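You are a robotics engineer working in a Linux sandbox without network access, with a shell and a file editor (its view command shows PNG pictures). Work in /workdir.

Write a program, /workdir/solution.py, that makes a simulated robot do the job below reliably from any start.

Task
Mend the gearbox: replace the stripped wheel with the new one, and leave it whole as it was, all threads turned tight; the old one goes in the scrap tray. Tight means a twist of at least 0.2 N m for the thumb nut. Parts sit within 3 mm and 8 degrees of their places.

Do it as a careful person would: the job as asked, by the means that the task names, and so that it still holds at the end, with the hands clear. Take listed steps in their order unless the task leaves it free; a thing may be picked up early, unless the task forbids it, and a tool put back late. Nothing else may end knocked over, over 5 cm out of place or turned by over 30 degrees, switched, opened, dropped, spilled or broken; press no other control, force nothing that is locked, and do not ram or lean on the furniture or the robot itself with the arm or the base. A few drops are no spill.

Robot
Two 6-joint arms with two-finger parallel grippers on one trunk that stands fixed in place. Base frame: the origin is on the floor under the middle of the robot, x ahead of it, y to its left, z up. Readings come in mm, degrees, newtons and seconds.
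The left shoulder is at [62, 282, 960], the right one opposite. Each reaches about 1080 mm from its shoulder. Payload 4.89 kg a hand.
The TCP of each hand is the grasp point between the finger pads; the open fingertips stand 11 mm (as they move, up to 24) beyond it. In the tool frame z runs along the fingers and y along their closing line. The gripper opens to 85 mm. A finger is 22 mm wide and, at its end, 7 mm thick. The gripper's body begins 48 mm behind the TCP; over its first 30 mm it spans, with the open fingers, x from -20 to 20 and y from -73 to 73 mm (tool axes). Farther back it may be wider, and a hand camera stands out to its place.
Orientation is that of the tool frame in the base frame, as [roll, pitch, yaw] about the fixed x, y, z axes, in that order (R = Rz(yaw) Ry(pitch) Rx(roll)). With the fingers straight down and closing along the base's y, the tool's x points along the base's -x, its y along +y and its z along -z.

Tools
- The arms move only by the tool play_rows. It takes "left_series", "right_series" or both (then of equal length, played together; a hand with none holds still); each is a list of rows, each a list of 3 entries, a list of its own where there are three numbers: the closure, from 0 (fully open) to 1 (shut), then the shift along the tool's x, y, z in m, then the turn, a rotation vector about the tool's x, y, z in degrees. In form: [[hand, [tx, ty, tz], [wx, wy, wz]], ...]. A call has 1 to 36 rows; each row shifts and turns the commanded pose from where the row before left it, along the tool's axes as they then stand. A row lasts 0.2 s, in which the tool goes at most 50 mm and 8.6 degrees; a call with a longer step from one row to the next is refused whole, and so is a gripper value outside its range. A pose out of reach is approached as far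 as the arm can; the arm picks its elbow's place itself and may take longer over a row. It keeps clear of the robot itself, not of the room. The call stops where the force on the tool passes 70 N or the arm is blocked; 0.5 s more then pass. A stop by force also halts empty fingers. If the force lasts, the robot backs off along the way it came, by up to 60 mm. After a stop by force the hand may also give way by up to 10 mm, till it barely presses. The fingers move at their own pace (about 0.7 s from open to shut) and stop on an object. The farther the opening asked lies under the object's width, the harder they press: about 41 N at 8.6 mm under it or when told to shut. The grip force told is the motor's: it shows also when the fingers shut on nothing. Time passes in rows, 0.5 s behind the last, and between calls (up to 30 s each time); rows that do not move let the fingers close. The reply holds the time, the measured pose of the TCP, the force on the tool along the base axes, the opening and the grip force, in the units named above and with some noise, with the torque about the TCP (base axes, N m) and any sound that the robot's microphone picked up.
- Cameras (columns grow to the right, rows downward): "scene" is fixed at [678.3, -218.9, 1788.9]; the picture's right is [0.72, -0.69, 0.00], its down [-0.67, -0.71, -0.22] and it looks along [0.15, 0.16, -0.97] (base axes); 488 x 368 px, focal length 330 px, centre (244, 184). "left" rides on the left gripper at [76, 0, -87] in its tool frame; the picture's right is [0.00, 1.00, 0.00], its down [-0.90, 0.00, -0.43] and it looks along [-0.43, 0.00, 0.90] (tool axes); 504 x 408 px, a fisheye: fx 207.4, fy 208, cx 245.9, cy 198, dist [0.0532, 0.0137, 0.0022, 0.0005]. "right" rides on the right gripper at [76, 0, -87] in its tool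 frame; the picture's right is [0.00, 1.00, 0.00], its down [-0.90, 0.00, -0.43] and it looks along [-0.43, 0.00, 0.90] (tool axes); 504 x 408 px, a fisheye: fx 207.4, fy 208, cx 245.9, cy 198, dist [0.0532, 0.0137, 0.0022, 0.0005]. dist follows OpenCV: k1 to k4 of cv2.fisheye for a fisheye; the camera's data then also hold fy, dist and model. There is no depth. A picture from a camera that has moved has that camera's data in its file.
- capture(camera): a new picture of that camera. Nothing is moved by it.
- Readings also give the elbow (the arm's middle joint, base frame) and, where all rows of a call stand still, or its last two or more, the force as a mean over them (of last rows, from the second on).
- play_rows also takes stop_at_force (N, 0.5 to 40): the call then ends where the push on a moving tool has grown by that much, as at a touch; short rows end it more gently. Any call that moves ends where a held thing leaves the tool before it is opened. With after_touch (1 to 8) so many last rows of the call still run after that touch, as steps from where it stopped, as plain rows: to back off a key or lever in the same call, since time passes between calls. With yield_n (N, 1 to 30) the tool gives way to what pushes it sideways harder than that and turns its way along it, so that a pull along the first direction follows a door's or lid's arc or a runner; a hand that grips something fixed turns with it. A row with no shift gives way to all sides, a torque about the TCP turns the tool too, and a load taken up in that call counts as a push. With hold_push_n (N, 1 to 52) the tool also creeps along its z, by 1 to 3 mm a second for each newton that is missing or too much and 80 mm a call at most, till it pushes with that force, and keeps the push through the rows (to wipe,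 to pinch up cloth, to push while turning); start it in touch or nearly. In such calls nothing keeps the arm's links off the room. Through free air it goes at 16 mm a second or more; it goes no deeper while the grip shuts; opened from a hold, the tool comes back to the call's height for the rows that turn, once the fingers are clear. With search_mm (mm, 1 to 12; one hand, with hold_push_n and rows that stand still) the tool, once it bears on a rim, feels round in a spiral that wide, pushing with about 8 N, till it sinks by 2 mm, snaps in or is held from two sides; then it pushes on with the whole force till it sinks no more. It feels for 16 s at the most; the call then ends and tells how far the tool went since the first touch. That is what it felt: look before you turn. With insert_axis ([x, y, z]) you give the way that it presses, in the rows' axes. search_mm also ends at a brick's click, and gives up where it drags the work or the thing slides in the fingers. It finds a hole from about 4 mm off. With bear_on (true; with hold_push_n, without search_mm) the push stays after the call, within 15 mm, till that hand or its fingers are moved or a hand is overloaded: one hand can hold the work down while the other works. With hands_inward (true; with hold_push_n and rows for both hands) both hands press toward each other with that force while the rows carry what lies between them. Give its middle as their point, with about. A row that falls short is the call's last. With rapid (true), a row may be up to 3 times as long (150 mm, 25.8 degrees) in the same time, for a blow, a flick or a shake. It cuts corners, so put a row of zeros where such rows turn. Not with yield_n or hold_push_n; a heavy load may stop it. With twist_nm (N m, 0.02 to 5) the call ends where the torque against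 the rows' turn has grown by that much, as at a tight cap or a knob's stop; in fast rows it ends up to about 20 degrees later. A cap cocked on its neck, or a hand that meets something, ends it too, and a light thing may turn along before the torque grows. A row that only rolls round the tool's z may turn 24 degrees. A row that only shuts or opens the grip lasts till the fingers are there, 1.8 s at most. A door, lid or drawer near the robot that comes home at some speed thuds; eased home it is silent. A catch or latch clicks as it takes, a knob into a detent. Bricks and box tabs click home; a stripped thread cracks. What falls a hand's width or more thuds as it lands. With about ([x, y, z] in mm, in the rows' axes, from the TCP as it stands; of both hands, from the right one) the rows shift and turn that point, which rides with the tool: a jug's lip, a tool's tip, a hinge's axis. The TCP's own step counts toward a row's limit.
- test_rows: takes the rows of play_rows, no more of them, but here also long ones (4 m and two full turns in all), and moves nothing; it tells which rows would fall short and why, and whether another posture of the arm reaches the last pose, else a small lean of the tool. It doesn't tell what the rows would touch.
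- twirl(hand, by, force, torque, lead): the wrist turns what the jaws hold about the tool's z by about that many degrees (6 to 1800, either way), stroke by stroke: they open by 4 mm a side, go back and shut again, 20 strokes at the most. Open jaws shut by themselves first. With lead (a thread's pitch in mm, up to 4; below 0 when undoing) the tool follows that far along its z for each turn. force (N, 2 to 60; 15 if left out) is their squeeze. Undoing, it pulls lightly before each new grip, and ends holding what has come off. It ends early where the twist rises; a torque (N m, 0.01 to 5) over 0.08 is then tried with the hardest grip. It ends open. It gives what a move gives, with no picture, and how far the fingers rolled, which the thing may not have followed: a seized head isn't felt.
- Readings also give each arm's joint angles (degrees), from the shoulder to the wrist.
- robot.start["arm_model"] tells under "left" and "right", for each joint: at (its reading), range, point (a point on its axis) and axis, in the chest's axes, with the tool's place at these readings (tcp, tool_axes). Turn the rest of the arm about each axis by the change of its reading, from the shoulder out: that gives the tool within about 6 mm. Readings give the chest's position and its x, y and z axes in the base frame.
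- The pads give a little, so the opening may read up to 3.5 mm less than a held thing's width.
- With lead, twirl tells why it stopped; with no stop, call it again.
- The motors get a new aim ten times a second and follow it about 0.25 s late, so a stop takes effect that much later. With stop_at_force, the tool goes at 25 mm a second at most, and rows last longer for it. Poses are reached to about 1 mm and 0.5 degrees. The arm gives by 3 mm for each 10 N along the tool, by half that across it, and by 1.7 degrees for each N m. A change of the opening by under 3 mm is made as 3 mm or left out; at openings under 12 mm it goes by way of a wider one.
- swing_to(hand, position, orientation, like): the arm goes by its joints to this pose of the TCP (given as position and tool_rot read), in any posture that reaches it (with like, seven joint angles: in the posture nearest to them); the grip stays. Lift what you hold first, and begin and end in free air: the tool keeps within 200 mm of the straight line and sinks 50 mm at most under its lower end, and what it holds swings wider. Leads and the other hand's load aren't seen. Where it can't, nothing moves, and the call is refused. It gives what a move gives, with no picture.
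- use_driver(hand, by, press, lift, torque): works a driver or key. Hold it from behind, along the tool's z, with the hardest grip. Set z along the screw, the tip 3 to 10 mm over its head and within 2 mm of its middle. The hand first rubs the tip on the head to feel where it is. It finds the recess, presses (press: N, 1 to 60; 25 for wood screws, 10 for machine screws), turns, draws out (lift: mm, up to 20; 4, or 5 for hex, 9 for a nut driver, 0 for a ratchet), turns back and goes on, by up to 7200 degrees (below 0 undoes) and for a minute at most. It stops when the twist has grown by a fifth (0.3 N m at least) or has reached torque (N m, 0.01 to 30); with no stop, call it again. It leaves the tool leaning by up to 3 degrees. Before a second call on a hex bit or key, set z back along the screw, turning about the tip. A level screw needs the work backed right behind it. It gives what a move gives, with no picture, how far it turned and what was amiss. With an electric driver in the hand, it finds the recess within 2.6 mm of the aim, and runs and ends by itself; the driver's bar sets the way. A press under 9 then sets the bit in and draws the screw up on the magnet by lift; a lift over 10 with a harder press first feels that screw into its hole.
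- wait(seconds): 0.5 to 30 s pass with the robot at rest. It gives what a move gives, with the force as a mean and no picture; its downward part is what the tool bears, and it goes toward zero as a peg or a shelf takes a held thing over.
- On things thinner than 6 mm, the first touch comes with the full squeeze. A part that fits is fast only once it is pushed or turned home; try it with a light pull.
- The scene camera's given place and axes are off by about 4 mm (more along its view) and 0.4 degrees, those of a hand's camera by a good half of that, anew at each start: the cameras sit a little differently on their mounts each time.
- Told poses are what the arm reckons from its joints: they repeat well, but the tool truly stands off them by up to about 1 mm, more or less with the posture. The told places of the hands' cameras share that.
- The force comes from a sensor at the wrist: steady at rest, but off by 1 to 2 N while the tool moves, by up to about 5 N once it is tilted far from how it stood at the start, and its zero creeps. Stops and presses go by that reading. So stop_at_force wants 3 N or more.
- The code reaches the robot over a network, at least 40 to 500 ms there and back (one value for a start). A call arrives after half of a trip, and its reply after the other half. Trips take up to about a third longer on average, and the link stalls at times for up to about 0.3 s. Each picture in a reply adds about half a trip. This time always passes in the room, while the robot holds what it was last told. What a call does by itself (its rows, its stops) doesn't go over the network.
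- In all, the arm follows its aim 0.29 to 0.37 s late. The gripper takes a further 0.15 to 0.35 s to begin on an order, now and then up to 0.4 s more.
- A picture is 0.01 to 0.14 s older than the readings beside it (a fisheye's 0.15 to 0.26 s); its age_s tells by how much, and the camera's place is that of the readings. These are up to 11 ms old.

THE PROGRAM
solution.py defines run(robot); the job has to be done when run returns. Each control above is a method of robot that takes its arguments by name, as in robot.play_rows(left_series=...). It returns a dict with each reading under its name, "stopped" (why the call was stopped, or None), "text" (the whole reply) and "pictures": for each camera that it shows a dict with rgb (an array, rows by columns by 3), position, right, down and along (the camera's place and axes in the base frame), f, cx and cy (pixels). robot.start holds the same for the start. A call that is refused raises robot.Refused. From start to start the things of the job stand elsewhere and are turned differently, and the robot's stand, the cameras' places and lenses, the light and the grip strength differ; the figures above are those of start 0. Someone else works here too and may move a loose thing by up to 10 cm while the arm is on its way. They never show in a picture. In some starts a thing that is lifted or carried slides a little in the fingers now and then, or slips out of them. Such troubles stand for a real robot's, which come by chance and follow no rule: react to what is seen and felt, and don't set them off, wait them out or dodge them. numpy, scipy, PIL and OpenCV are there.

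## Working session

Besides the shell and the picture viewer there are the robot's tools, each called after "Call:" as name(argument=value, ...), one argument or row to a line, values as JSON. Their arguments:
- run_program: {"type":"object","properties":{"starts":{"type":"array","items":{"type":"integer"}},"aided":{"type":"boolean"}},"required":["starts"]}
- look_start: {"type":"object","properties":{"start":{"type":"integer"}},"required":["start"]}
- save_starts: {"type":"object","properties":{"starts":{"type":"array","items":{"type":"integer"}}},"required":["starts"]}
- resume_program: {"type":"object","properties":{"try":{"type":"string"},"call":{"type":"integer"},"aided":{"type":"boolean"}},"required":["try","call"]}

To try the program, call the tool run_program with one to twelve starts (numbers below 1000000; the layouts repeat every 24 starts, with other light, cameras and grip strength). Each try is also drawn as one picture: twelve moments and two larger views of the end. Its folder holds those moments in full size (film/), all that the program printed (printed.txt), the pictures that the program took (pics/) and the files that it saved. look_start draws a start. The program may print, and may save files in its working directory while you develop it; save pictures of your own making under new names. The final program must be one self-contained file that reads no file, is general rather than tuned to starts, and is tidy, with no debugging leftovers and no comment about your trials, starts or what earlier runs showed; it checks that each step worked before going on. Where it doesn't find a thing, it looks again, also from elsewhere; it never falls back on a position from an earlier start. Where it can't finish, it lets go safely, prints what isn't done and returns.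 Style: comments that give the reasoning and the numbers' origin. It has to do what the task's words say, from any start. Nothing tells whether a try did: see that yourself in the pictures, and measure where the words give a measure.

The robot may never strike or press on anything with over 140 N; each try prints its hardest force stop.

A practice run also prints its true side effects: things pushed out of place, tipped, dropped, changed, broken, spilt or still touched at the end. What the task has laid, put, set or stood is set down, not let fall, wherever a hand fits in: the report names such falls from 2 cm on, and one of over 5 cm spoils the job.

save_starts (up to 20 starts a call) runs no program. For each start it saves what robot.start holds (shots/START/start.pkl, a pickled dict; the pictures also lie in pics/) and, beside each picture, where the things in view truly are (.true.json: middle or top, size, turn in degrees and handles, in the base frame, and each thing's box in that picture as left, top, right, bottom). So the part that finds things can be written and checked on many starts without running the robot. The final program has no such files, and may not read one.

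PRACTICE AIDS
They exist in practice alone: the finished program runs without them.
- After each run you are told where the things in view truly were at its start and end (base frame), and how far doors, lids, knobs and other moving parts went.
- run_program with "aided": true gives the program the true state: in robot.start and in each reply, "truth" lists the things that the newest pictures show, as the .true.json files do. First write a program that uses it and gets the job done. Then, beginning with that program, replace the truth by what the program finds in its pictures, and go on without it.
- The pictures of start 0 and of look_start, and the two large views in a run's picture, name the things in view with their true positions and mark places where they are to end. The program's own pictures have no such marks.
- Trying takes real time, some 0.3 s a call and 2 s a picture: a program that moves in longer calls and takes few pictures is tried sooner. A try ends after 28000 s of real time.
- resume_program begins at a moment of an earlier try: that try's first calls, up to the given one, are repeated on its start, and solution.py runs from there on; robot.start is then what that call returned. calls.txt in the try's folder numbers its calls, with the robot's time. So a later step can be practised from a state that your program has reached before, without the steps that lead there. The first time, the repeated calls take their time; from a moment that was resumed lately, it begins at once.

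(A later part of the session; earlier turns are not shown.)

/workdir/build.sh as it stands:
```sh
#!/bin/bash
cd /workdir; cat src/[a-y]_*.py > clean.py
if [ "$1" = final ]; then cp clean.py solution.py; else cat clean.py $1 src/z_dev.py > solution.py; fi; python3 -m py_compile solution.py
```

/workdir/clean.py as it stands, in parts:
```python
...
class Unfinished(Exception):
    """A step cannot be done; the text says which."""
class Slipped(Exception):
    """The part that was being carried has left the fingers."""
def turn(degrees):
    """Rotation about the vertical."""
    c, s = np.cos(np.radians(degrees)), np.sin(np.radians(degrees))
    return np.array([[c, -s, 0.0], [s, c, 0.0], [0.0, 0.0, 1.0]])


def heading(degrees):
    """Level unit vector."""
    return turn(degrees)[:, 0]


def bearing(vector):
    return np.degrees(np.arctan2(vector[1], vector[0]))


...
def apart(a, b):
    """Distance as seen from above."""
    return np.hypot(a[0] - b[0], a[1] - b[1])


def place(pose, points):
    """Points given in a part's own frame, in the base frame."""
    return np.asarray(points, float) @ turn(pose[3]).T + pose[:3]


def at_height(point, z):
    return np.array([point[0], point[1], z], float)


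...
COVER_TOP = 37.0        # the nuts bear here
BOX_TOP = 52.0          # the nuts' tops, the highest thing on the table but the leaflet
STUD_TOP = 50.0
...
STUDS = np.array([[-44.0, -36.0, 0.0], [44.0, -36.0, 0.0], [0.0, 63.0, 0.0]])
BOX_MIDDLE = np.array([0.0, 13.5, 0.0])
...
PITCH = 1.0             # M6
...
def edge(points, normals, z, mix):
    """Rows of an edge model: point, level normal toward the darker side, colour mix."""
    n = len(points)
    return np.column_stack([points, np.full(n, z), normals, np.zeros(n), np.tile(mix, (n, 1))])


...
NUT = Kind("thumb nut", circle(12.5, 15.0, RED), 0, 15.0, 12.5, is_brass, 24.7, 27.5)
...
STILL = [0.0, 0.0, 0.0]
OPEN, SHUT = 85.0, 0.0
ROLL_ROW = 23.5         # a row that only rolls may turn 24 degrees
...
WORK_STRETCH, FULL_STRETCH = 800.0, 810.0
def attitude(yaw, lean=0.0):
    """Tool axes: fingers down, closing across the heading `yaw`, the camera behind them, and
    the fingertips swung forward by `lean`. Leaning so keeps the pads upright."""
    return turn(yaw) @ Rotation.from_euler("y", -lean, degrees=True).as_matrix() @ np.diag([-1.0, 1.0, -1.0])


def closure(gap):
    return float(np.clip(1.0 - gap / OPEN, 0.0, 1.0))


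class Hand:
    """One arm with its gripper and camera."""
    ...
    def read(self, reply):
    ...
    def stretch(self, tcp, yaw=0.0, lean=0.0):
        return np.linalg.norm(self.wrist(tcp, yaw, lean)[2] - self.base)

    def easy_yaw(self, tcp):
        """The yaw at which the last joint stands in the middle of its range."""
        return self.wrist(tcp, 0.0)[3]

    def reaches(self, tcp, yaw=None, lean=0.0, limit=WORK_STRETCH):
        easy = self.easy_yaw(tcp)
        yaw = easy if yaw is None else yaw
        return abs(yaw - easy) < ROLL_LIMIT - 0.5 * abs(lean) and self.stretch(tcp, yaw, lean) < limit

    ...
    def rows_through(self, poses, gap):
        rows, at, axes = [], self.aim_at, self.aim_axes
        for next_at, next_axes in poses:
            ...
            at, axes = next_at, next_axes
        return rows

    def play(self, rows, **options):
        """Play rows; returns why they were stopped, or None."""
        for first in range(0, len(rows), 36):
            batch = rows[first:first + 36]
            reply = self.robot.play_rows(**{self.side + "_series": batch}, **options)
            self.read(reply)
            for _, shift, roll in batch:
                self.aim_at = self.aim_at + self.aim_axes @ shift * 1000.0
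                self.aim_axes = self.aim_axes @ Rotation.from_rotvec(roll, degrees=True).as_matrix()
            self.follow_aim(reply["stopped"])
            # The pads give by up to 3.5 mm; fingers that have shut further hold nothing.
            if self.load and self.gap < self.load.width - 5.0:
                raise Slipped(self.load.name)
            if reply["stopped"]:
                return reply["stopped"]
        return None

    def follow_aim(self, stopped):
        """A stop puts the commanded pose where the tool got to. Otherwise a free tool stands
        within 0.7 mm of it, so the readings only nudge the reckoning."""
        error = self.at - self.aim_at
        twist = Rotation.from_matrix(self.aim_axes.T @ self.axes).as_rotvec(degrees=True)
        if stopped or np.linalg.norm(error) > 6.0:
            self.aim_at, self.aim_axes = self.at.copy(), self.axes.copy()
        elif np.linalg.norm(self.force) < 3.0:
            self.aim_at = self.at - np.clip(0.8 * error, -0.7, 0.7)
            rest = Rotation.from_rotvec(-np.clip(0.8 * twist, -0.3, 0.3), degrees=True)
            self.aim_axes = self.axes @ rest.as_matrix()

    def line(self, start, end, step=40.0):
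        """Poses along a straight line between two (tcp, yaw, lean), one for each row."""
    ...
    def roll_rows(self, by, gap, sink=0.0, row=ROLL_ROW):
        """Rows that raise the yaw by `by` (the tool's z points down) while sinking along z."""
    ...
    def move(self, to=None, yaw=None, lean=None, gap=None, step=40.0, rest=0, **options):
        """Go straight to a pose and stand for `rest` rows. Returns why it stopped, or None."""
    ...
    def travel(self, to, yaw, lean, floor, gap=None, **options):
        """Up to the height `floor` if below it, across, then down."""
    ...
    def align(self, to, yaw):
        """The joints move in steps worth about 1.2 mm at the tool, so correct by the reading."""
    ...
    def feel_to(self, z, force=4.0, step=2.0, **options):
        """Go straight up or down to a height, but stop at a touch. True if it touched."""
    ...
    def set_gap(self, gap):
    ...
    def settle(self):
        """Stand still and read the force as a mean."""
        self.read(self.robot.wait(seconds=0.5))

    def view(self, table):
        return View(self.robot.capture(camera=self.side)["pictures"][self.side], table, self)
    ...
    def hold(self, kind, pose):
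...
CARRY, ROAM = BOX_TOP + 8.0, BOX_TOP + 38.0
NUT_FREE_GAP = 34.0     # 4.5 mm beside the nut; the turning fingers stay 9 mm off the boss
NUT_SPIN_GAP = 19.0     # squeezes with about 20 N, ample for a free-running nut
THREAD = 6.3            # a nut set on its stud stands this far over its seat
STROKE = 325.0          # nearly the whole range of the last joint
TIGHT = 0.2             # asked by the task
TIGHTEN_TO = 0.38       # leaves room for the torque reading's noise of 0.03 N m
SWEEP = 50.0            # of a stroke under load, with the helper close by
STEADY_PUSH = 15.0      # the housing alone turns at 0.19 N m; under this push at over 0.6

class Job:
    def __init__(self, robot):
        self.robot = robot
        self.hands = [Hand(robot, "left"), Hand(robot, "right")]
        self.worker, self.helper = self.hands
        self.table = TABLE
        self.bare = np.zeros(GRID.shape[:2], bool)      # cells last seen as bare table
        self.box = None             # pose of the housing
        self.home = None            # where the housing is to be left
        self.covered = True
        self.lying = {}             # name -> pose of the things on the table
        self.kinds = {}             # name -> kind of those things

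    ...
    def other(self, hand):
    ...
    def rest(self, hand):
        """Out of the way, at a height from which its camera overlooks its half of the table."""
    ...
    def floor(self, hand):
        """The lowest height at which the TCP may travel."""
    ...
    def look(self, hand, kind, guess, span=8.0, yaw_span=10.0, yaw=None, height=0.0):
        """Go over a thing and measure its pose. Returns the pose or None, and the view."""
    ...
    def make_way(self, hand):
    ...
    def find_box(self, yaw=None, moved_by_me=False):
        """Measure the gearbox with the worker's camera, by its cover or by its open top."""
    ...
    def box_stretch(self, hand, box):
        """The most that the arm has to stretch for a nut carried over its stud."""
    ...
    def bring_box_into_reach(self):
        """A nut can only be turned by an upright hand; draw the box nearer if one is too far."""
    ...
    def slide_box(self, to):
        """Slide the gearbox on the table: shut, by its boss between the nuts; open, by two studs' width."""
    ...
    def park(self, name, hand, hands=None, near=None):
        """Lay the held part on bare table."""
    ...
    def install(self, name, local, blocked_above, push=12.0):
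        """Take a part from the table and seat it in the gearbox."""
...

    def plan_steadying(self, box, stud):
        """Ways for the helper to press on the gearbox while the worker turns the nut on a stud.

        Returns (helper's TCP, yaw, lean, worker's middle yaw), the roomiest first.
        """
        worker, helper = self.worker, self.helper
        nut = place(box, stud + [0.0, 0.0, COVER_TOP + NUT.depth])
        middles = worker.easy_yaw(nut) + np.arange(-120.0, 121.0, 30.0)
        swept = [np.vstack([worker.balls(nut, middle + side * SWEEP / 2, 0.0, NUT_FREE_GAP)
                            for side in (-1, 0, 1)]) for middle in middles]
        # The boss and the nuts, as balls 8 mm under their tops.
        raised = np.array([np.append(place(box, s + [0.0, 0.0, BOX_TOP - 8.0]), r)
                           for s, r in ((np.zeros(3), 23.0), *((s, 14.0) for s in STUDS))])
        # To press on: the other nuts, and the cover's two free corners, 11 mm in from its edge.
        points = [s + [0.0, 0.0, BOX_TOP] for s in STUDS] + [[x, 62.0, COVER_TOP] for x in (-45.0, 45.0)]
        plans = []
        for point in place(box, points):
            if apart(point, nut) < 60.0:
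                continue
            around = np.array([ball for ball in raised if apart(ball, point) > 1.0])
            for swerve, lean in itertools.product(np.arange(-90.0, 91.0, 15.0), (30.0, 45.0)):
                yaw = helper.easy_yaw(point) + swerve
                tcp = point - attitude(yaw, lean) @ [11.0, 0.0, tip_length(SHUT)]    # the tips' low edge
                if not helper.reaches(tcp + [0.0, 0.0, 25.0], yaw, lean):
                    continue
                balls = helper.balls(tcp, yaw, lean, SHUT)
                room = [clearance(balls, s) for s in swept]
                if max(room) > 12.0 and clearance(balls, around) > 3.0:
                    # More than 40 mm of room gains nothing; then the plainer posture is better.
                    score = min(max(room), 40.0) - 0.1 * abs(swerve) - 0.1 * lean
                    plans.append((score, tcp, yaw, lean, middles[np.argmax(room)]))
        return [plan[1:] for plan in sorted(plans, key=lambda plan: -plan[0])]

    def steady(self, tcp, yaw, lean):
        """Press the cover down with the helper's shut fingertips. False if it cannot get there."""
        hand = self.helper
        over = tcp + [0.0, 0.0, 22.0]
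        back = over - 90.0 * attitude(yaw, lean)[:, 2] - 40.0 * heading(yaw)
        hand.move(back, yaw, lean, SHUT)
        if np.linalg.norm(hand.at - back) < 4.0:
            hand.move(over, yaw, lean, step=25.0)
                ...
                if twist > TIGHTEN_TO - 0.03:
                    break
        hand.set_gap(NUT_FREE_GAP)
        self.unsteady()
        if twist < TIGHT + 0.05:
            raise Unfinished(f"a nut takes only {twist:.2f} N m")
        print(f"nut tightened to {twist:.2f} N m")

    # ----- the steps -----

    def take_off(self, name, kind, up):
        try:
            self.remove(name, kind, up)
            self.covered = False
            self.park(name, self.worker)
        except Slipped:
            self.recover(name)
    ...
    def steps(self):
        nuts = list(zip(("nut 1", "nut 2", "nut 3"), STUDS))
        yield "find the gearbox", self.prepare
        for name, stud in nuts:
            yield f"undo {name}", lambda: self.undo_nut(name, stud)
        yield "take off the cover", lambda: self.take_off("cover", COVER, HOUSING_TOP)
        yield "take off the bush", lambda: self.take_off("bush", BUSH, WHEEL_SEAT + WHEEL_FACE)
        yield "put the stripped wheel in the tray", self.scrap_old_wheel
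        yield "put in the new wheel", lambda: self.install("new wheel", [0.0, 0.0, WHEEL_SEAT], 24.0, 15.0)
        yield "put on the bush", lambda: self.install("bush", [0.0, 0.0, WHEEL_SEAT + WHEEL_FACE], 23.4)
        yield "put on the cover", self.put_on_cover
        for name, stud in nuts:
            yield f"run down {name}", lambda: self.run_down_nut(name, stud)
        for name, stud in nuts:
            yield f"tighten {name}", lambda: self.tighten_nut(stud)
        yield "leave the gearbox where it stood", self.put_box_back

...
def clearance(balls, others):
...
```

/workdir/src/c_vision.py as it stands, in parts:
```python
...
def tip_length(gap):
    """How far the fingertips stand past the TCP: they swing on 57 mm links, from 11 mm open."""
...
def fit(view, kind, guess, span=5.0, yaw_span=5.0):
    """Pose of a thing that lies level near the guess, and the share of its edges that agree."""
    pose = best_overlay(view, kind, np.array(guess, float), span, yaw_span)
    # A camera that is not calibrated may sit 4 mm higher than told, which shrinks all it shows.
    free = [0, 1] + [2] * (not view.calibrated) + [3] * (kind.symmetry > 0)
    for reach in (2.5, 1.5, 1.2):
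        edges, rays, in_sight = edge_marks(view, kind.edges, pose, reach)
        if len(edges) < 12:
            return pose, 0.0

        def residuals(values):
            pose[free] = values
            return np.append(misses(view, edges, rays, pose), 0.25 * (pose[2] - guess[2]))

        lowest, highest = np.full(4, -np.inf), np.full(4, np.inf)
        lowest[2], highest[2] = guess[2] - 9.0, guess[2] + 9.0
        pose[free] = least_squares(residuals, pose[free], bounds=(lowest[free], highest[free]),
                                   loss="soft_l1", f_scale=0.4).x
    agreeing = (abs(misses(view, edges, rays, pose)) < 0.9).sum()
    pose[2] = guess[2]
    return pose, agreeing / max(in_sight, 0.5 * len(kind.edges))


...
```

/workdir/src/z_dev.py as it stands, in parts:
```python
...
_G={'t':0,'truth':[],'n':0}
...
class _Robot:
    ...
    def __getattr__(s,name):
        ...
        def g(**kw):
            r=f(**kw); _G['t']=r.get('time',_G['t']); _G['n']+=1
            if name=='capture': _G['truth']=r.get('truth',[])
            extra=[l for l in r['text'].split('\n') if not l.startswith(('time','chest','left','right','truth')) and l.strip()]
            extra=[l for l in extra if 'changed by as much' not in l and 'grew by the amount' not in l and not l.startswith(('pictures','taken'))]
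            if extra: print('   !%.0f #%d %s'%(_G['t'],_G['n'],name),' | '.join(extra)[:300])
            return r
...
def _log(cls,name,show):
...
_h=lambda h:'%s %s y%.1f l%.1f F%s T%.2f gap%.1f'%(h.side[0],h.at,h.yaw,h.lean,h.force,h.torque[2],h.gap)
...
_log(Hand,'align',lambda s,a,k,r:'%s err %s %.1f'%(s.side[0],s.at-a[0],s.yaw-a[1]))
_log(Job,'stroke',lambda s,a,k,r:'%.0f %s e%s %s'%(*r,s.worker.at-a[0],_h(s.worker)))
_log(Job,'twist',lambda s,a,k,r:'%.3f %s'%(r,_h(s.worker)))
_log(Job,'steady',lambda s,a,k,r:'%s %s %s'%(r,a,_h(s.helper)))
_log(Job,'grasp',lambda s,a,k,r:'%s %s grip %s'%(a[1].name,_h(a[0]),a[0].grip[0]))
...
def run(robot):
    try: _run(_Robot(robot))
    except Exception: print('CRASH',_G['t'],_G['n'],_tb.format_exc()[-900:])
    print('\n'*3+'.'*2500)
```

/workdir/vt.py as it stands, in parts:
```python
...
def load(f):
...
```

```bash
cd /workdir && sed -n 28,38p runs/012_start1/calls.txt; grep -n 'feel_to\|align' runs/012_start1/printed.txt | sed -n 3,6p | cut -c1-200
cat > exp.py <<'E'

def run(robot):
    job=Job(robot)
    print(robot.start['text'][:100]); h=job.hands[0]; print(job.hands[1].at,job.hands[1].yaw,h.at,h.yaw,h.lean)
    tcp,yaw,lean=np.array([759.99, -75.39, 816.62]),19.17,45.
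    over = tcp + [0.0, 0.0, 22.0]
    back = over - 90.0 * attitude(yaw, lean)[:, 2] - 40.0 * heading(yaw)
    rows=h.rows_through(h.line((h.aim_at,h.yaw,h.lean),(back,yaw,lean))+h.line((back,yaw,lean),(over,yaw,lean),25.),SHUT)
    print(len(rows)); r=robot.test_rows(left_series=rows); print({k:v for k,v in r.items() if k!='pictures' and not k.startswith(('left','right','chest'))})
    r=robot.play_rows(left_series=rows); print(r['text'])
E
./build.sh exp.py
```

```text
28 38.6 s capture
29 40.0 s play_rows
30 40.0 s capture
31 42.5 s play_rows
32 43.4 s play_rows
33 45.3 s play_rows
34 46.2 s play_rows
35 48.5 s play_rows
36 51.2 s play_rows
37 52.3 s play_rows
38 54.4 s play_rows
16:  feel_to 45 #33 to 805.9 {'step': 4.0} False r [800.5  10.  805.7] y-74.0 l-0.2 F[-0.1  0.   0.1] T0.01 gap36.4
17:  align 46 #34 r err [ 0.2   0.01 -0.08] 0.3
21:  feel_to 59 #42 to 805.9 {'step': 4.0} False r [799.9  10.4 805.8] y-73.6 l0.2 F[-0.3  0.   0.4] T0.01 gap37.2
22:  align 60 #43 r err [-0.18  0.07  0.12] 0.2
```

Call:
resume_program(
  try="runs/012_start1",
  call=34,
)

```text
start 1: the program ran to its end; ended at 49 s after 2 calls; force stops 0; side effects: none; picture: runs/013_start1/film.png
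truly, at the start (base frame, mm): gear housing middle [832.0, -48.0, 765.0], turned -111.0 degrees; worm shaft middle [846.0, -85.0, 758.0], turned -111.0 degrees; new wheel middle [936.0, 90.0, 763.0], turned -53.0 degrees; bronze bush middle [819.0, -43.0, 777.0], turned -111.0 degrees; gear cover middle [832.0, -48.0, 781.0], turned -111.0 degrees; thumb nut middle [801.0, 11.0, 784.0], turned -111.0 degrees; thumb nut middle [770.0, -72.0, 784.0], turned -111.0 degrees; thumb nut middle [878.0, -65.0, 784.0], turned -111.0 degrees; stripped wheel middle [819.0, -43.0, 766.0], turned -111.0 degrees; scrap tray top [849.0, -339.0, 744.0], turned -72.0 degrees; scrap tray middle [849.0, -339.0, 755.0], turned -72.0 degrees
truly, at the end (base frame, mm): gear housing middle [832.0, -48.0, 765.0], turned -111.0 degrees; worm shaft middle [846.0, -85.0, 758.0], turned -111.0 degrees; new wheel middle [936.0, 90.0, 763.0], turned -53.0 degrees; bronze bush middle [819.0, -43.0, 777.0], turned -111.0 degrees; gear cover middle [832.0, -48.0, 781.0], turned -111.0 degrees; thumb nut middle [801.0, 11.0, 784.0], turned -111.0 degrees; thumb nut middle [770.0, -72.0, 784.0], turned -111.0 degrees; thumb nut middle [878.0, -65.0, 784.0], turned -111.0 degrees; stripped wheel middle [819.0, -43.0, 766.0], turned -111.0 degrees; scrap tray top [849.0, -339.0, 744.0], turned -72.0 degrees; scrap tray middle [849.0, -339.0, 755.0], turned -72.0 degrees
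................................................................................................................................................................................................................................................................................................................................................................................................................................................................................................................................................................................................................................................................................................................................................................................................................................................................................................................................................................................................................................................................................................................................................................................................................................................................................................................................................................................................................................................................................................................................................................................................................................................................................................................................................................................................................................................................................................................................................................................................................................................................................................................................................................................................................................................................................................................................................................................................................................................................................................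...................................................................................................
```

```bash
cd /workdir && r=$(ls -d runs/* | tail -1); echo $r; cut -c1-900 $r/printed.txt | grep -v '^\.\.\.' | head -50
```

```text
runs/013_start1
time: 46.2
left_position: [699.6, 290.2, 1040.4]
left_tool_rot: [179.9, 19.8, 179.9]
left_wrist_forc
[800.4   9.9 803.9] -73.49930186688147 [ 699.6  290.2 1040.4] -0.06612617752688832 19.800052434474605
20
{'stopped': None, 'text': 'left hand would fall short: row 8, 9, 10, 11, 12, 13 (row 8: the arm would meet the other arm; short by 37.0 mm and 3.0 degrees; another posture of the arm reaches the last pose)'}
time: 48.6
left_position: [679.0, 71.2, 964.5]
left_tool_rot: [179.9, 33.8, -169.4]
left_wrist_force: [-1.9, 1.3, -2.6]
left_ft_torque: [-0.13, -0.47, -0.15]
left_finger_gap: 0.0
left_grasp_force: 33.4
left_joint angles: [24.9, 26.4, 0.0, 98.3, 153.2, 108.9, 30.7]
left_elbow: [228.0, 334.1, 1340.8]
left hand out of reach, approached as far as the arm can: row 8 (row 8: the arm would meet the other arm; short by 37.0 mm and 3.0 degrees)
right_position: [800.4, 9.7, 803.6]
right_tool_rot: [179.8, 0.2, 106.4]
right_wrist_force: [0.4, 0.1, -0.1]
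right_ft_torque: [-0.01, 0.05, 0.01]
right_finger_gap: 36.4
right_grasp_force: 0.0
right_joint angles: [21.2, 61.0, 0.0, 46.9, 108.1, 90.2, 94.8]
right_elbow: [403.9, -278.7, 1166.0]
left joints allow a turn about the tool's z of: [200.0, -70.0]
chest position: [-0.0, -0.0, 960.0]
chest axes: [[1.0, -0.0001, 0.0], [0.0001, 1.0, -0.0001], [0.0, 0.0001, 1.0]]
```

```bash
cd /workdir && python3 - <<'E'
s=open('src/c_vision.py').read()
s=s.replace('guess[2] - 9.0, guess[2] + 9.0','guess[2] - 14.0, guess[2] + 14.0').replace('may sit 4 mm higher than told, which shrinks all it shows','may sit several mm off along its view, which scales what it shows')
open('src/c_vision.py','w').write(s)

s=open('src/d_hand.py').read()
s=s.replace('''            self.follow_aim(reply["stopped"])
''','''            stopped = reply["stopped"] or ("out of reach" if "out of reach" in reply["text"] else None)
            self.follow_aim(stopped)
''').replace('''            if reply["stopped"]:
                return reply["stopped"]
        return None
''','''            if stopped:
                return stopped
        return None

    def can_follow(self, waypoints):
        """Would the arm get through these (tcp, yaw, lean), with the other arm where it is?"""
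        starts = [(self.aim_at, self.yaw, self.lean), *waypoints]
        poses = [pose for start, end in zip(starts, waypoints) for pose in self.line(start, end)]
        rows = self.rows_through(poses[::-1][::len(poses) // 36 + 1][::-1], self.asked_gap)
        return "fall short" not in self.robot.test_rows(**{self.side + "_series": rows})["text"]
''').replace('''        if stopped or np.linalg.norm(error) > 6.0:
''','''        if stopped or np.linalg.norm(error) > 4.0 + 0.7 * np.linalg.norm(self.force):
''').replace('''        within 0.7 mm of it, so the readings only nudge the reckoning."""''','''        within 0.7 mm of it, so the readings only nudge the reckoning; a loaded one stands
        off by up to 0.6 mm a newton."""''')
open('src/d_hand.py','w').write(s)

s=open('src/e_job.py').read()
a=s.index('    def plan_steadying'); b=s.index('    # ----- the steps')
s=s[:a]+'''    def plan_steadying(self, box, stud):
        """Ways for one hand to press on the gearbox while the other turns the nut on a stud.

        Returns (turning hand, its middle yaw, the other's TCP, yaw and lean): the best one for
        each hand and place to press on, the roomiest first.
        """
        nut = place(box, stud + [0.0, 0.0, COVER_TOP + NUT.depth])
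        # The boss and the nuts, as balls 8 mm under their tops.
        raised = np.array([np.append(place(box, s + [0.0, 0.0, BOX_TOP - 8.0]), r)
                           for s, r in ((np.zeros(3), 23.0), *((s, 14.0) for s in STUDS))])
        # To press on: the other nuts, and the cover's two free corners, 12 mm in from its edge.
        points = [s + [0.0, 0.0, BOX_TOP] for s, on in zip(STUDS, self.nut_on) if on]
        points += [[x, 61.0, COVER_TOP] for x in (-44.0, 44.0)]
        plans = []
        for turner, point in itertools.product(self.hands, place(box, points)):
            holder = self.other(turner)
            if apart(point, nut) < 60.0 or turner.stretch(at_height(nut, self.table + ROAM)) > WORK_STRETCH + 3.0:
                continue
            middles = turner.easy_yaw(nut) + np.arange(-120.0, 121.0, 30.0)
            swept = [np.vstack([turner.balls(nut, middle + side * SWEEP / 2, 0.0, NUT_FREE_GAP)
                                for side in (-1, 0, 1)]) for middle in middles]
            around = np.array([ball for ball in raised if apart(ball, point) > 1.0])
            ways = []
            for swerve, lean in itertools.product(np.arange(-90.0, 91.0, 15.0), (30.0, 45.0)):
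                yaw = holder.easy_yaw(point) + swerve
                tcp = point - attitude(yaw, lean) @ [11.0, 0.0, tip_length(SHUT)]    # the tips' low edge
                balls = holder.balls(tcp, yaw, lean, SHUT)
                if not holder.reaches(tcp + [0.0, 0.0, 25.0], yaw, lean) or clearance(balls, around) < 3.0:
                    continue
                room = [clearance(balls, s) for s in swept]
                if max(room) > 12.0:
                    # Over 45 mm of room gain nothing; then the plainer posture is better, and
                    # the hand that saw the nut with its own camera.
                    score = min(max(room), 45.0) - 0.1 * (abs(swerve) + lean) + 8.0 * (turner is self.worker)
                    ways.append((score, turner, middles[np.argmax(room)], tcp, yaw, lean))
            plans += sorted(ways, key=lambda way: -way[0])[:1]
        return [plan[1:] for plan in sorted(plans, key=lambda plan: -plan[0])]

    def steady(self, hand, tcp, yaw, lean):
        """Press the gearbox down with a hand's shut fingertips. False if it cannot get there."""
        over = tcp + [0.0, 0.0, 22.0]
        back = over - 90.0 * attitude(yaw, lean)[:, 2] - 40.0 * heading(yaw)
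        if not hand.can_follow([(back, yaw, lean), (over, yaw, lean), (tcp, yaw, lean)]):
            return False
        if not (hand.move(back, yaw, lean, SHUT) or hand.move(over, yaw, lean, step=25.0, rest=3)):
            free = hand.force
            if hand.feel_to(tcp[2] - 6.0, step=4.0) and abs(hand.at[2] - tcp[2]) < 5.0:
                # The arm gives sideways as it pushes. That is steered out, or the tips, which
                # have little friction, would creep off.
                for _ in range(7):
                    missing = [0.0, 0.0, STEADY_PUSH] - (hand.force - free)
                    if np.linalg.norm(missing) < 3.5:
                        break
                    hand.move(hand.aim_at - missing * [0.15, 0.15, 0.35], yaw, lean, step=3.0, rest=3)
                if abs(hand.at[2] - tcp[2]) < 5.0 and hand.force[2] - free[2] > STEADY_PUSH / 2:
                    return True
        self.unsteady(hand)
        return False

    def unsteady(self, hand):
        if hand.at[2] < self.table + ROAM + 40.0:
            hand.move(hand.at + [0.0, 0.0, 22.0], step=8.0)
            hand.move(hand.at - 90.0 * hand.axes[:, 2] - 40.0 * heading(hand.yaw))
        self.rest(hand)

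    def find_nut(self, stud, raised=0.0):
        """The middle of the nut on a stud, at the height of the TCP that turns it; or None."""
        view = self.find_box()
        if self.box_stretch(self.worker, self.box) > WORK_STRETCH + 3.0:
            self.bring_box_into_reach()
            view = self.find_box()
        guess = np.append(place(self.box, stud + [0.0, 0.0, COVER_TOP + raised]), 0.0)
        pose, agreement = fit(view, NUT, guess, 2.0)
        if agreement < 0.5:
            pose = self.look(self.worker, NUT, guess, 2.0)[0]
        if pose is None or apart(pose, guess) > 3.0:
            return None
        return (pose[:3] + guess[:3]) / 2 + [0.0, 0.0, NUT.depth]

    def over_nut(self, hand, tcp, yaw):
        """Open fingers round a nut on its stud. False if they land on something."""
        self.make_way(hand)
        hand.travel(tcp + [0.0, 0.0, 20.0], yaw, 0.0, self.floor(hand), gap=NUT_FREE_GAP + 3.0)
        if hand.feel_to(tcp[2] + 2.0, step=4.0):
            return False
        hand.align(tcp, yaw)
        return True

    def turn_held_nut(self, stud, way, work):
        """Hold the housing with one hand, and let the other do `work` on a seated nut, which
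        turns it by SWEEP at the most, raising (way 1) or lowering (-1) the yaw.

        Returns what `work` returns.
        """
        for attempt in range(6):
            tcp = self.find_nut(stud)
            plans = self.plan_steadying(self.box, stud) if tcp is not None else []
            if tcp is not None and attempt >= len(plans):
                # The arms are in each other's way; they are not once the nut points elsewhere.
                self.slide_box(self.box + [0.0, 0.0, 0.0, 25.0])
            if attempt >= len(plans):
                continue
            hand, middle, *holding = plans[attempt]
            first = middle - way * SWEEP / 2
            if not self.over_nut(hand, tcp, first) or not self.steady(self.other(hand), *holding):
                continue
            result = work(hand, tcp, first)
            hand.set_gap(NUT_FREE_GAP)
            hand.move(tcp, first)
            self.unsteady(self.other(hand))
            if result is not None:
                return result
        raise Unfinished("a nut cannot be turned with the housing held")

    def stroke(self, tcp, by, row=ROLL_ROW, press=0.0, **options):
        """One stroke on a nut: wind the open hand back, grip, and turn it along its thread.

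        Returns how far it turned, whether it was stopped, and the free hand's vertical force.
        """
        hand = self.worker
        first = hand.easy_yaw(tcp) - np.sign(by) * STROKE / 2
        hand.asked_gap = NUT_FREE_GAP
        hand.play([[closure(NUT_FREE_GAP), STILL, STILL]] + hand.roll_rows(first - hand.yaw + 1e-3, NUT_FREE_GAP))
        hand.move(tcp, first, rest=2)
        free = hand.force[2]
        hand.asked_gap = NUT_SPIN_GAP
        rows = [[closure(NUT_SPIN_GAP), STILL, STILL], [closure(NUT_SPIN_GAP), [0.0, 0.0, press / 1000.0], STILL]]
        stopped = hand.play(rows + hand.roll_rows(by, NUT_SPIN_GAP, -PITCH * by / 360.0, row), **options)
        if abs(hand.gap - NUT.width) > 3.0:
            raise Slipped(NUT.name)
        return abs(hand.yaw - first), stopped is not None, free

    @staticmethod
    def loosen(hand, tcp, first):
        """The twist is gone some 15 degrees after the start; SWEEP leaves the nut running free."""
        hand.set_gap(SHUT)
        if abs(hand.gap - NUT.width) > 3.0:
            return None
        hand.play(hand.roll_rows(SWEEP, SHUT, row=6.0))
        return True

    def break_nut_free(self, stud):
        """The housing's own friction on the table mostly holds it; if it turns along, hold it."""
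        hand = self.worker
        for _ in range(3):
            tcp = self.find_nut(stud)
            if tcp is None or not self.over_nut(hand, tcp, hand.easy_yaw(tcp)):
                continue
            yaw = self.box[3]
            done = self.loosen(hand, tcp, hand.yaw)
            hand.set_gap(NUT_FREE_GAP)
            if done:
                self.find_box(moved_by_me=True)
                if abs(self.box[3] - yaw) > SWEEP / 4:
                    self.turn_held_nut(stud, 1, self.loosen)
                return
        raise Unfinished("a nut is not where it should be")

    def undo_nut(self, name, stud):
        hand = self.worker
        self.break_nut_free(stud)
        tcp = self.find_nut(stud)
        self.over_nut(hand, tcp, hand.easy_yaw(tcp) - STROKE / 2)
        turns = SWEEP / 360.0
        while turns < THREAD / PITCH + 5.0:
            turned, _, free = self.stroke(tcp + [0.0, 0.0, min(turns * PITCH, THREAD)], STROKE)
            turns += turned / 360.0
            if turns < THREAD / PITCH - 0.5:
                continue
            # Pull by 1.8 mm: a nut still on its thread holds the arm back with about 5 N.
            hand.move(hand.aim_at + [0.0, 0.0, 1.8], rest=3)
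            if free - hand.force[2] < 1.8:
                hand.set_gap(SHUT)
                low = hand.at[2]
                if not hand.feel_to(low + 10.0):
                    hand.hold(NUT, np.append(hand.at - [0.0, 0.0, NUT.depth], 0.0))
                    self.nut_on[int(name[-1]) - 1] = False
                    return self.park(name, hand)
                hand.move(at_height(hand.aim_at, low))
            hand.move(hand.aim_at - [0.0, 0.0, 1.8])
        raise Unfinished("a nut does not come off its stud")

    def run_down_nut(self, name, stud):
        """Set a nut on its stud and spin it down until it bears on the cover."""
        hand = self.worker
        pose = self.install(name, stud + [0.0, 0.0, COVER_TOP + THREAD], STUD_TOP - COVER_TOP - THREAD, 8.0)
        seated = at_height(pose, self.table + COVER_TOP + NUT.depth)
        turns, stops = 0.0, 0
        while turns < THREAD / PITCH + 4.0 and stops < 4:
            near = turns > THREAD / PITCH - 1.5
            tcp = seated + [0.0, 0.0, max(THREAD - turns * PITCH, 1.0)]
            # 0.08 N m is well under what turns the housing; near the end go slower, as the stop comes late.
            turned, stopped, _ = self.stroke(tcp, -STROKE, 12.0 if near else ROLL_ROW, press=0.8, twist_nm=0.08)
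            turns += turned / 360.0
            stops += stopped
            if stopped and turns > THREAD / PITCH - 0.7:
                hand.set_gap(NUT_FREE_GAP)
                self.nut_on[int(name[-1]) - 1] = True
                return
        hand.set_gap(NUT_FREE_GAP)
        raise Unfinished("a nut does not run down its stud")

    @staticmethod
    def tighten(hand, tcp, first):
        """Turn a seated nut until the pads ride over its knurls, which limits the twist to about
        0.35 N m. Returns the twist that three readings reached, or None if that is too little.

        Whatever slips, all that the wrist feels has gone through the nut. twist_nm is not used:
        after its stop the arm springs back, against the thread.
        """
        zero = np.mean([hand.settle().torque[2] for _ in range(2)])
        twists = []
        for _ in range(5):
            hand.set_gap(SHUT)
            if abs(hand.gap - NUT.width) > 3.0:
                return None
            for _ in range(7):
                hand.play(hand.roll_rows(-SWEEP / 7, SHUT, row=4.0))
                twists.append(hand.torque[2] - zero)
            twist = sorted(twists)[-3]
            if twist > TIGHTEN_TO:
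                break
            hand.set_gap(NUT_FREE_GAP)
            hand.move(tcp, first)
        return twist if twist > TIGHT + 0.02 else None

    def tighten_nut(self, name, stud):
        print(f"{name} took a twist of {self.turn_held_nut(stud, -1, self.tighten):.2f} N m")

'''+s[b:]
s=s.replace('self.tighten_nut(stud)','self.tighten_nut(name, stud)')
s=s.replace("TIGHTEN_TO = 0.38       # leaves room for the torque reading's noise of 0.03 N m","TIGHTEN_TO = 0.28       # leaves room for the torque reading's noise of 0.03 N m")
s=s.replace('STEADY_PUSH = 15.0 ','STEADY_PUSH = 20.0 ')
s=s.replace("        self.covered = True\n        self.lying","        self.covered = True\n        self.nut_on = [True] * len(STUDS)\n        self.lying")
s=s.replace('''        self.steps''','''        self.steps''')
open('src/e_job.py','w').write(s)
s=open('src/d_hand.py').read()
s=s.replace('''        self.read(self.robot.wait(seconds=0.5))
''','''        self.read(self.robot.wait(seconds=0.5))
        return self
''')
open('src/d_hand.py','w').write(s)
s=open('src/z_dev.py').read()
s=s.replace("_log(Job,'stroke',lambda s,a,k,r:'%.0f %s e%s %s'%(*r,","_log(Job,'stroke',lambda s,a,k,r:'%.0f %s %.1f e%s %s'%(*r,")
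s=s.replace("_log(Job,'twist',lambda s,a,k,r:'%.3f %s'%(r,_h(s.worker)))\n","""_play=Hand.play
def _p(self,rows,**k):
    r=_play(self,rows,**k)
    if len(rows)==2 and rows[0][0]==1 and -4.1<-rows[0][2][2]<-3: print('    T%.2f'%self.torque[2],end='')
    return r
Hand.play=_p
""")
s=s.replace("'%s %s %s'%(r,a,_h(s.helper))","'%s %s %s'%(r,a[1],_h(a[0]))")
s=s.replace("            if extra: print(","            if name=='test_rows' and 'fall short' not in r['text'] and _G.setdefault('tr',0): extra=[]\n            if name=='test_rows': _G['tr']=1\n            if extra: print(")
s=s.replace("startswith(('time','chest','left','right','truth'))","startswith(('time','chest','left_','right_','truth','left joints','right joints'))")
s=s.replace("'.'*2500","'.'*2500")
open('src/z_dev.py','w').write(s)
E
cat > plan_test.py <<'E'
import pickle,json,glob,types,time,sys
exec(open('clean.py').read())
np.set_printoptions(precision=0,suppress=True,linewidth=200)
def truth(s):
    out=[]
    for f in glob.glob(f'shots/{s}/pics/*.true.json'):
        d=json.load(open(f)); out+=d if isinstance(d,list) else d['things']
    return out
for s in range(20):
    st=pickle.load(open(f'shots/{s}/start.pkl','rb'))
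    t=[x for x in truth(s) if x['name']=='gear cover'][0]
    j=Job(types.SimpleNamespace(start=st))
    j.box=np.append(at_height(t['centre'],740)-turn(t['yaw'])@BOX_MIDDLE,t['yaw'])
    j.worker=min(j.hands,key=lambda h:j.box_stretch(h,j.box)); j.helper=j.other(j.worker)
    while j.box_stretch(j.worker,j.box)>803: j.box[:3]+=5*heading(bearing(j.worker.base-j.box[:3]))
    o=[]; t0=time.time()
    for k in range(3):
        P=j.plan_steadying(j.box,STUDS[k])
        if not P: o.append('none'); continue
        h,m,tcp,yaw,lean=P[0]; nut=place(j.box,STUDS[k]+[0,0,64.5])
        o.append('%d %s room %3.0f sw %4.0f l%d z%d'%(len(P),h.side[0],clearance(h.balls(nut,m,0,34),j.other(h).balls(tcp,yaw,lean,0)),yaw-j.other(h).easy_yaw(tcp),lean,tcp[2]))
    print('%2d'%s,j.worker.side[0],' | '.join(o),'%.1f'%(time.time()-t0))
E
./build.sh; python3 plan_test.py
```

```text
 0 l 5 l room  53 sw   91 l45 z817 | 6 r room  52 sw   -0 l30 z803 | 2 l room  49 sw    0 l30 z818 0.4
 1 r 5 l room  48 sw   30 l30 z803 | 6 r room  56 sw  -61 l45 z817 | 2 r room  54 sw    0 l30 z818 0.4
 2 l 6 l room  46 sw    0 l30 z803 | 6 l room  52 sw   76 l45 z817 | 4 r room  49 sw    0 l30 z818 0.4
 3 l 6 l room  45 sw   75 l30 z803 | 5 r room  51 sw  -15 l30 z803 | 4 l room  55 sw    0 l30 z818 0.4
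 4 l 6 l room  52 sw   -0 l30 z803 | 6 l room  57 sw   61 l45 z802 | 4 r room  54 sw    0 l30 z818 0.5
 5 r 5 l room  50 sw   60 l30 z803 | 4 r room  56 sw  -30 l45 z817 | 2 r room  49 sw  -15 l30 z818 0.3
 6 r 5 r room  60 sw  -45 l45 z802 | 4 r room  70 sw    0 l30 z803 | 2 r room  58 sw   45 l45 z817 0.3
 7 r 5 r room  50 sw  -60 l30 z803 | 4 r room  65 sw    0 l30 z803 | 4 l room  58 sw    0 l30 z818 0.4
 8 r 6 l room  53 sw    0 l30 z803 | 5 r room  53 sw  -91 l45 z817 | 2 r room  50 sw    0 l30 z818 0.4
 9 l 6 l room  60 sw   76 l45 z802 | 5 r room  50 sw  -15 l30 z803 | 2 l room  54 sw   -0 l30 z818 0.4
10 l 6 l room  52 sw   30 l30 z803 | 7 l room  57 sw   91 l45 z802 | 2 l room  62 sw    0 l45 z817 0.4
11 l 5 r room  53 sw  -75 l30 z803 | 6 r room  57 sw    0 l30 z803 | 2 l room  53 sw    0 l30 z818 0.4
12 l 5 l room  50 sw   76 l45 z817 | 2 l room  35 sw  -61 l45 z817 | 2 l room  46 sw    0 l30 z818 0.3
13 r 5 l room  59 sw   15 l45 z802 | 7 r room  51 sw  -75 l30 z803 | 4 r room  60 sw    0 l30 z818 0.4
14 l 6 l room  57 sw   30 l45 z817 | 7 r room  49 sw  -60 l30 z803 | 2 l room  66 sw    0 l45 z817 0.4
15 l 7 l room  52 sw   61 l45 z802 | 5 r room  57 sw  -30 l30 z803 | 4 l room  60 sw   -0 l30 z818 0.4
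16 l 5 l room  58 sw   15 l45 z802 | 7 l room  51 sw   76 l45 z802 | 2 l room  58 sw    0 l45 z817 0.4
17 l 5 l room  57 sw   91 l45 z817 | 1 l room  41 sw  -45 l45 z817 | 2 l room  53 sw    0 l30 z818 0.3
18 l 6 l room  46 sw   30 l30 z803 | 7 r room  48 sw  -60 l30 z803 | 4 l room  66 sw   -0 l45 z817 0.4
19 l 4 l room  55 sw   30 l45 z817 | 5 r room  51 sw  -60 l30 z803 | 2 l room  67 sw    0 l45 z817 0.3
```

```bash
cd /workdir && ./build.sh
```

```text
(no output)
```

Call:
run_program(
  starts=[0,1,2,3,4,5],
  aided=true,
)

```text
start 0: the program ran to its end; ended at 493 s after 240 calls; force stops 0; side effects: gear wheel worn is still touched; picture: runs/014_start0/film.png
truly, at the start (base frame, mm): gear housing middle [841.0, 78.0, 765.0], turned -33.0 degrees; worm shaft middle [880.0, 84.0, 758.0], turned -33.0 degrees; new wheel middle [888.0, 280.0, 763.0], turned -167.0 degrees; gear cover middle [841.0, 78.0, 781.0], turned -33.0 degrees; thumb nut middle [777.0, 61.0, 784.0], turned -33.0 degrees; thumb nut middle [851.0, 12.0, 784.0], turned -33.0 degrees; thumb nut middle [868.0, 119.0, 784.0], turned -33.0 degrees; stripped wheel middle [834.0, 66.0, 766.0], turned -33.0 degrees; scrap tray top [702.0, -194.0, 744.0], turned -96.0 degrees; scrap tray middle [702.0, -194.0, 755.0], turned -96.0 degrees
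truly, at the end (base frame, mm): gear housing middle [845.0, 82.0, 765.0], turned -31.0 degrees; worm shaft middle [883.0, 90.0, 758.0], turned -31.0 degrees; new wheel middle [888.0, 280.0, 763.0], turned -167.0 degrees; bronze bush middle [825.0, 391.0, 750.0], turned -30.0 degrees; gear cover middle [750.0, 270.0, 750.0], turned -31.0 degrees; thumb nut middle [725.0, 155.0, 747.0], turned 130.0 degrees; thumb nut middle [746.0, -21.0, 747.0], turned 133.0 degrees; thumb nut middle [698.0, 84.0, 747.0], turned 127.0 degrees; stripped wheel middle [751.0, -176.0, 879.0], turned -17.0 degrees; scrap tray top [702.0, -194.0, 744.0], turned -96.0 degrees; scrap tray middle [702.0, -194.0, 755.0], turned -96.0 degrees
.......................................................................................................................................................................................................................................................................................................................................................................................................................................................................................................................................................................................................................................................................................................................................................................................................................................................................................................................................................................................................................................................................................................................................................................................................................................................................................................................................................................................................................................................................................................................................................................................................................................................................................................................................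............................................................................................................................................................................................................................................................................................................................................................................................................................................................................................................................................................................................................................................................................................................................................................................................................................................................

start 1: the program ran to its end; ended at 144 s after 77 calls; force stops 0; side effects: gear nut0 is still touched; picture: runs/014_start1/film.png
truly, at the start (base frame, mm): gear housing middle [832.0, -48.0, 765.0], turned -111.0 degrees; worm shaft middle [846.0, -85.0, 758.0], turned -111.0 degrees; new wheel middle [936.0, 90.0, 763.0], turned -53.0 degrees; bronze bush middle [819.0, -43.0, 777.0], turned -111.0 degrees; gear cover middle [832.0, -48.0, 781.0], turned -111.0 degrees; thumb nut middle [801.0, 11.0, 784.0], turned -111.0 degrees; thumb nut middle [770.0, -72.0, 784.0], turned -111.0 degrees; thumb nut middle [878.0, -65.0, 784.0], turned -111.0 degrees; stripped wheel middle [819.0, -43.0, 766.0], turned -111.0 degrees; scrap tray top [849.0, -339.0, 744.0], turned -72.0 degrees; scrap tray middle [849.0, -339.0, 755.0], turned -72.0 degrees
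truly, at the end (base frame, mm): gear housing middle [832.0, -48.0, 765.0], turned -110.0 degrees; worm shaft middle [846.0, -85.0, 758.0], turned -111.0 degrees; new wheel middle [936.0, 90.0, 763.0], turned -53.0 degrees; bronze bush middle [819.0, -43.0, 777.0], turned -110.0 degrees; gear cover middle [832.0, -48.0, 781.0], turned -110.0 degrees; thumb nut middle [851.0, -202.0, 808.0], turned 51.0 degrees; thumb nut middle [770.0, -72.0, 784.0], turned -110.0 degrees; thumb nut middle [878.0, -65.0, 784.0], turned -110.0 degrees; stripped wheel middle [819.0, -43.0, 766.0], turned -110.0 degrees; scrap tray top [849.0, -339.0, 744.0], turned -72.0 degrees; scrap tray middle [849.0, -339.0, 755.0], turned -72.0 degrees; leaflet middle [1223.0, -187.0, 873.0], turned -71.0 degrees
..................................................................................................................................................................................................................................................................................................................................................................................................................................................................................................................................................................................................................................................................................................................................................................................................................................................................................................................................................................................................................................................................................................................................................................................................................................................................................................................................................................................................................................................................................................................................................................................................................................................................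.................................................................................................................................................................................................................................................................................................................................................................................................................................................................................................................................................................................................................................................................................................................................................................................................................................................................................................................................

start 2: the program ran to its end; ended at 540 s after 248 calls; force stops 0; side effects: gear wheel worn is still touched; picture: runs/014_start2/film.png
truly, at the start (base frame, mm): gear housing middle [771.0, 29.0, 765.0], turned -133.0 degrees; worm shaft middle [770.0, -11.0, 758.0], turned -133.0 degrees; new wheel middle [826.0, 238.0, 763.0], turned -167.0 degrees; bronze bush middle [761.0, 38.0, 777.0], turned -133.0 degrees; gear cover middle [771.0, 29.0, 781.0], turned -133.0 degrees; thumb nut middle [765.0, 95.0, 784.0], turned -133.0 degrees; thumb nut middle [704.0, 31.0, 784.0], turned -133.0 degrees; thumb nut middle [806.0, -5.0, 784.0], turned -133.0 degrees; stripped wheel middle [761.0, 38.0, 766.0], turned -133.0 degrees; scrap tray top [870.0, -195.0, 744.0], turned -96.0 degrees; scrap tray middle [870.0, -195.0, 755.0], turned -96.0 degrees
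truly, at the end (base frame, mm): gear housing middle [776.0, 25.0, 765.0], turned -131.0 degrees; worm shaft middle [777.0, -15.0, 758.0], turned -131.0 degrees; new wheel middle [826.0, 238.0, 763.0], turned -167.0 degrees; bronze bush middle [719.0, -150.0, 750.0], turned -131.0 degrees; gear cover middle [709.0, 324.0, 750.0], turned -131.0 degrees; thumb nut middle [875.0, 120.0, 747.0], turned 29.0 degrees; thumb nut middle [680.0, 135.0, 747.0], turned 31.0 degrees; thumb nut middle [741.0, 185.0, 747.0], turned 30.0 degrees; stripped wheel middle [710.0, 290.0, 1009.0], turned -111.0 degrees; scrap tray top [870.0, -195.0, 744.0], turned -96.0 degrees; scrap tray middle [870.0, -195.0, 755.0], turned -96.0 degrees
..................................................................................................................................................................................................................................................................................................................................................................................................................................................................................................................................................................................................................................................................................................................................................................................................................................................................................................................................................................................................................................................................................................................................................................................................................................................................................................................................................................................................................................................................................................................................................................................................................................................................................................................................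.................................................................................................................................................................................................................................................................................................................................................................................................................................................................................................................................................................................................................................................................................................................................................................................................................................................................

start 3: the program ran to its end; ended at 458 s after 220 calls; force stops 0; side effects: gear wheel worn is still touched; picture: runs/014_start3/film.png
truly, at the start (base frame, mm): gear housing middle [743.0, 36.0, 765.0], turned -53.0 degrees; worm shaft middle [781.0, 29.0, 758.0], turned -53.0 degrees; new wheel middle [814.0, 197.0, 763.0], turned -70.0 degrees; bronze bush middle [732.0, 28.0, 777.0], turned -53.0 degrees; gear cover middle [743.0, 36.0, 781.0], turned -53.0 degrees; thumb nut middle [676.0, 42.0, 784.0], turned -53.0 degrees; thumb nut middle [730.0, -29.0, 784.0], turned -53.0 degrees; thumb nut middle [782.0, 66.0, 784.0], turned -53.0 degrees; stripped wheel middle [732.0, 28.0, 766.0], turned -53.0 degrees; scrap tray top [936.0, -16.0, 744.0], turned 101.0 degrees
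truly, at the end (base frame, mm): gear housing middle [744.0, 43.0, 765.0], turned -52.0 degrees; worm shaft middle [783.0, 37.0, 758.0], turned -52.0 degrees; new wheel middle [814.0, 197.0, 763.0], turned -70.0 degrees; bronze bush middle [876.0, 124.0, 750.0], turned -52.0 degrees; gear cover middle [712.0, 299.0, 750.0], turned -52.0 degrees; thumb nut middle [695.0, 170.0, 747.0], turned 111.0 degrees; thumb nut middle [676.0, -95.0, 747.0], turned 110.0 degrees; thumb nut middle [750.0, -111.0, 747.0], turned 112.0 degrees; stripped wheel middle [688.0, -174.0, 822.0], turned -52.0 degrees; scrap tray top [936.0, -16.0, 744.0], turned 101.0 degrees; scrap tray middle [936.0, -16.0, 755.0], turned 101.0 degrees
........................................................................................................................................................................................................................................................................................................................................................................................................................................................................................................................................................................................................................................................................................................................................................................................................................................................................................................................................................................................................................................................................................................................................................................................................................................................................................................................................................................................................................................................................................................................................................................................................................................................................................................................................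...........................................................................................................................................................................................................................................................................................................................................................................................................................................................................................................................................................................................................................................................................................................................................................................................................................................................

start 4: the program ran to its end; ended at 512 s after 218 calls; force stops 0; side effects: none; picture: runs/014_start4/film.png
truly, at the start (base frame, mm): gear housing middle [746.0, 26.0, 765.0], turned -138.0 degrees; worm shaft middle [742.0, -14.0, 758.0], turned -138.0 degrees; new wheel middle [932.0, 128.0, 763.0], turned 50.0 degrees; bronze bush middle [737.0, 36.0, 777.0], turned -138.0 degrees; gear cover middle [746.0, 26.0, 781.0], turned -138.0 degrees; thumb nut middle [746.0, 92.0, 784.0], turned -138.0 degrees; thumb nut middle [680.0, 33.0, 784.0], turned -138.0 degrees; thumb nut middle [779.0, -11.0, 784.0], turned -138.0 degrees; stripped wheel middle [737.0, 36.0, 766.0], turned -138.0 degrees; scrap tray top [952.0, -248.0, 744.0], turned -124.0 degrees
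truly, at the end (base frame, mm): gear housing middle [742.0, 36.0, 765.0], turned -138.0 degrees; worm shaft middle [739.0, -3.0, 758.0], turned -138.0 degrees; new wheel middle [932.0, 128.0, 763.0], turned 50.0 degrees; bronze bush middle [677.0, -174.0, 750.0], turned -139.0 degrees; gear cover middle [771.0, 245.0, 750.0], turned -138.0 degrees; thumb nut middle [680.0, 155.0, 747.0], turned 26.0 degrees; thumb nut middle [836.0, 139.0, 747.0], turned 26.0 degrees; thumb nut middle [739.0, -120.0, 747.0], turned 26.0 degrees; stripped wheel middle [733.0, 46.0, 766.0], turned -138.0 degrees; scrap tray top [952.0, -248.0, 744.0], turned -124.0 degrees; scrap tray middle [952.0, -248.0, 755.0], turned -124.0 degrees
....................................................................................................................................................................................................................................................................................................................................................................................................................................................................................................................................................................................................................................................................................................................................................................................................................................................................................................................................................................................................................................................................................................................................................................................................................................................................................................................................................................................................................................................................................................................................................................................................................................................................................................................................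...............................................................................................................................................................................................................................................................................................................................................................................................................................................................................................................................................................................................................................................................................................................................................................................................................................................................

start 5: the program ran to its end; ended at 1230 s after 596 calls; force stops 0; side effects: none; picture: runs/014_start5/film.png
truly, at the start (base frame, mm): gear housing middle [867.0, -52.0, 765.0], turned -83.0 degrees; worm shaft middle [897.0, -78.0, 758.0], turned -83.0 degrees; new wheel middle [870.0, 159.0, 763.0], turned 177.0 degrees; gear cover middle [867.0, -52.0, 781.0], turned -83.0 degrees; thumb nut middle [813.0, -14.0, 784.0], turned -83.0 degrees; thumb nut middle [824.0, -102.0, 784.0], turned -83.0 degrees; thumb nut middle [916.0, -46.0, 784.0], turned -83.0 degrees; stripped wheel middle [854.0, -54.0, 766.0], turned -83.0 degrees; scrap tray top [870.0, -267.0, 744.0], turned -103.0 degrees; scrap tray middle [870.0, -267.0, 755.0], turned -103.0 degrees
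truly, at the end (base frame, mm): gear housing middle [834.0, -53.0, 765.0], turned -83.0 degrees; worm shaft middle [864.0, -79.0, 758.0], turned -83.0 degrees; new wheel middle [821.0, -55.0, 766.0], turned 97.0 degrees; bronze bush middle [820.0, -55.0, 777.0], turned -84.0 degrees; gear cover middle [833.0, -53.0, 781.0], turned -83.0 degrees; thumb nut middle [779.0, -15.0, 784.0], turned 60.0 degrees; thumb nut middle [790.0, -103.0, 784.0], turned 53.0 degrees; thumb nut middle [883.0, -47.0, 784.0], turned 53.0 degrees; stripped wheel middle [871.0, -266.0, 767.0], turned -53.0 degrees; scrap tray top [870.0, -267.0, 744.0], turned -103.0 degrees; scrap tray middle [870.0, -267.0, 755.0], turned -103.0 degrees
......................................................................................................................................................................................................................................................................................................................................................................................................................................................................................................................................................................................................................................................................................................................................................................................................................................................................................................................................................................................................................................................................................................................................................................................................................................................................................................................................................................................................................................................................................................................................................................................................................................................................................................................................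.............................................................................................................................................................................................................................................................................................................................................................................................................................................................................................................................................................................................................................................................................................................................................................................................................................................................
```

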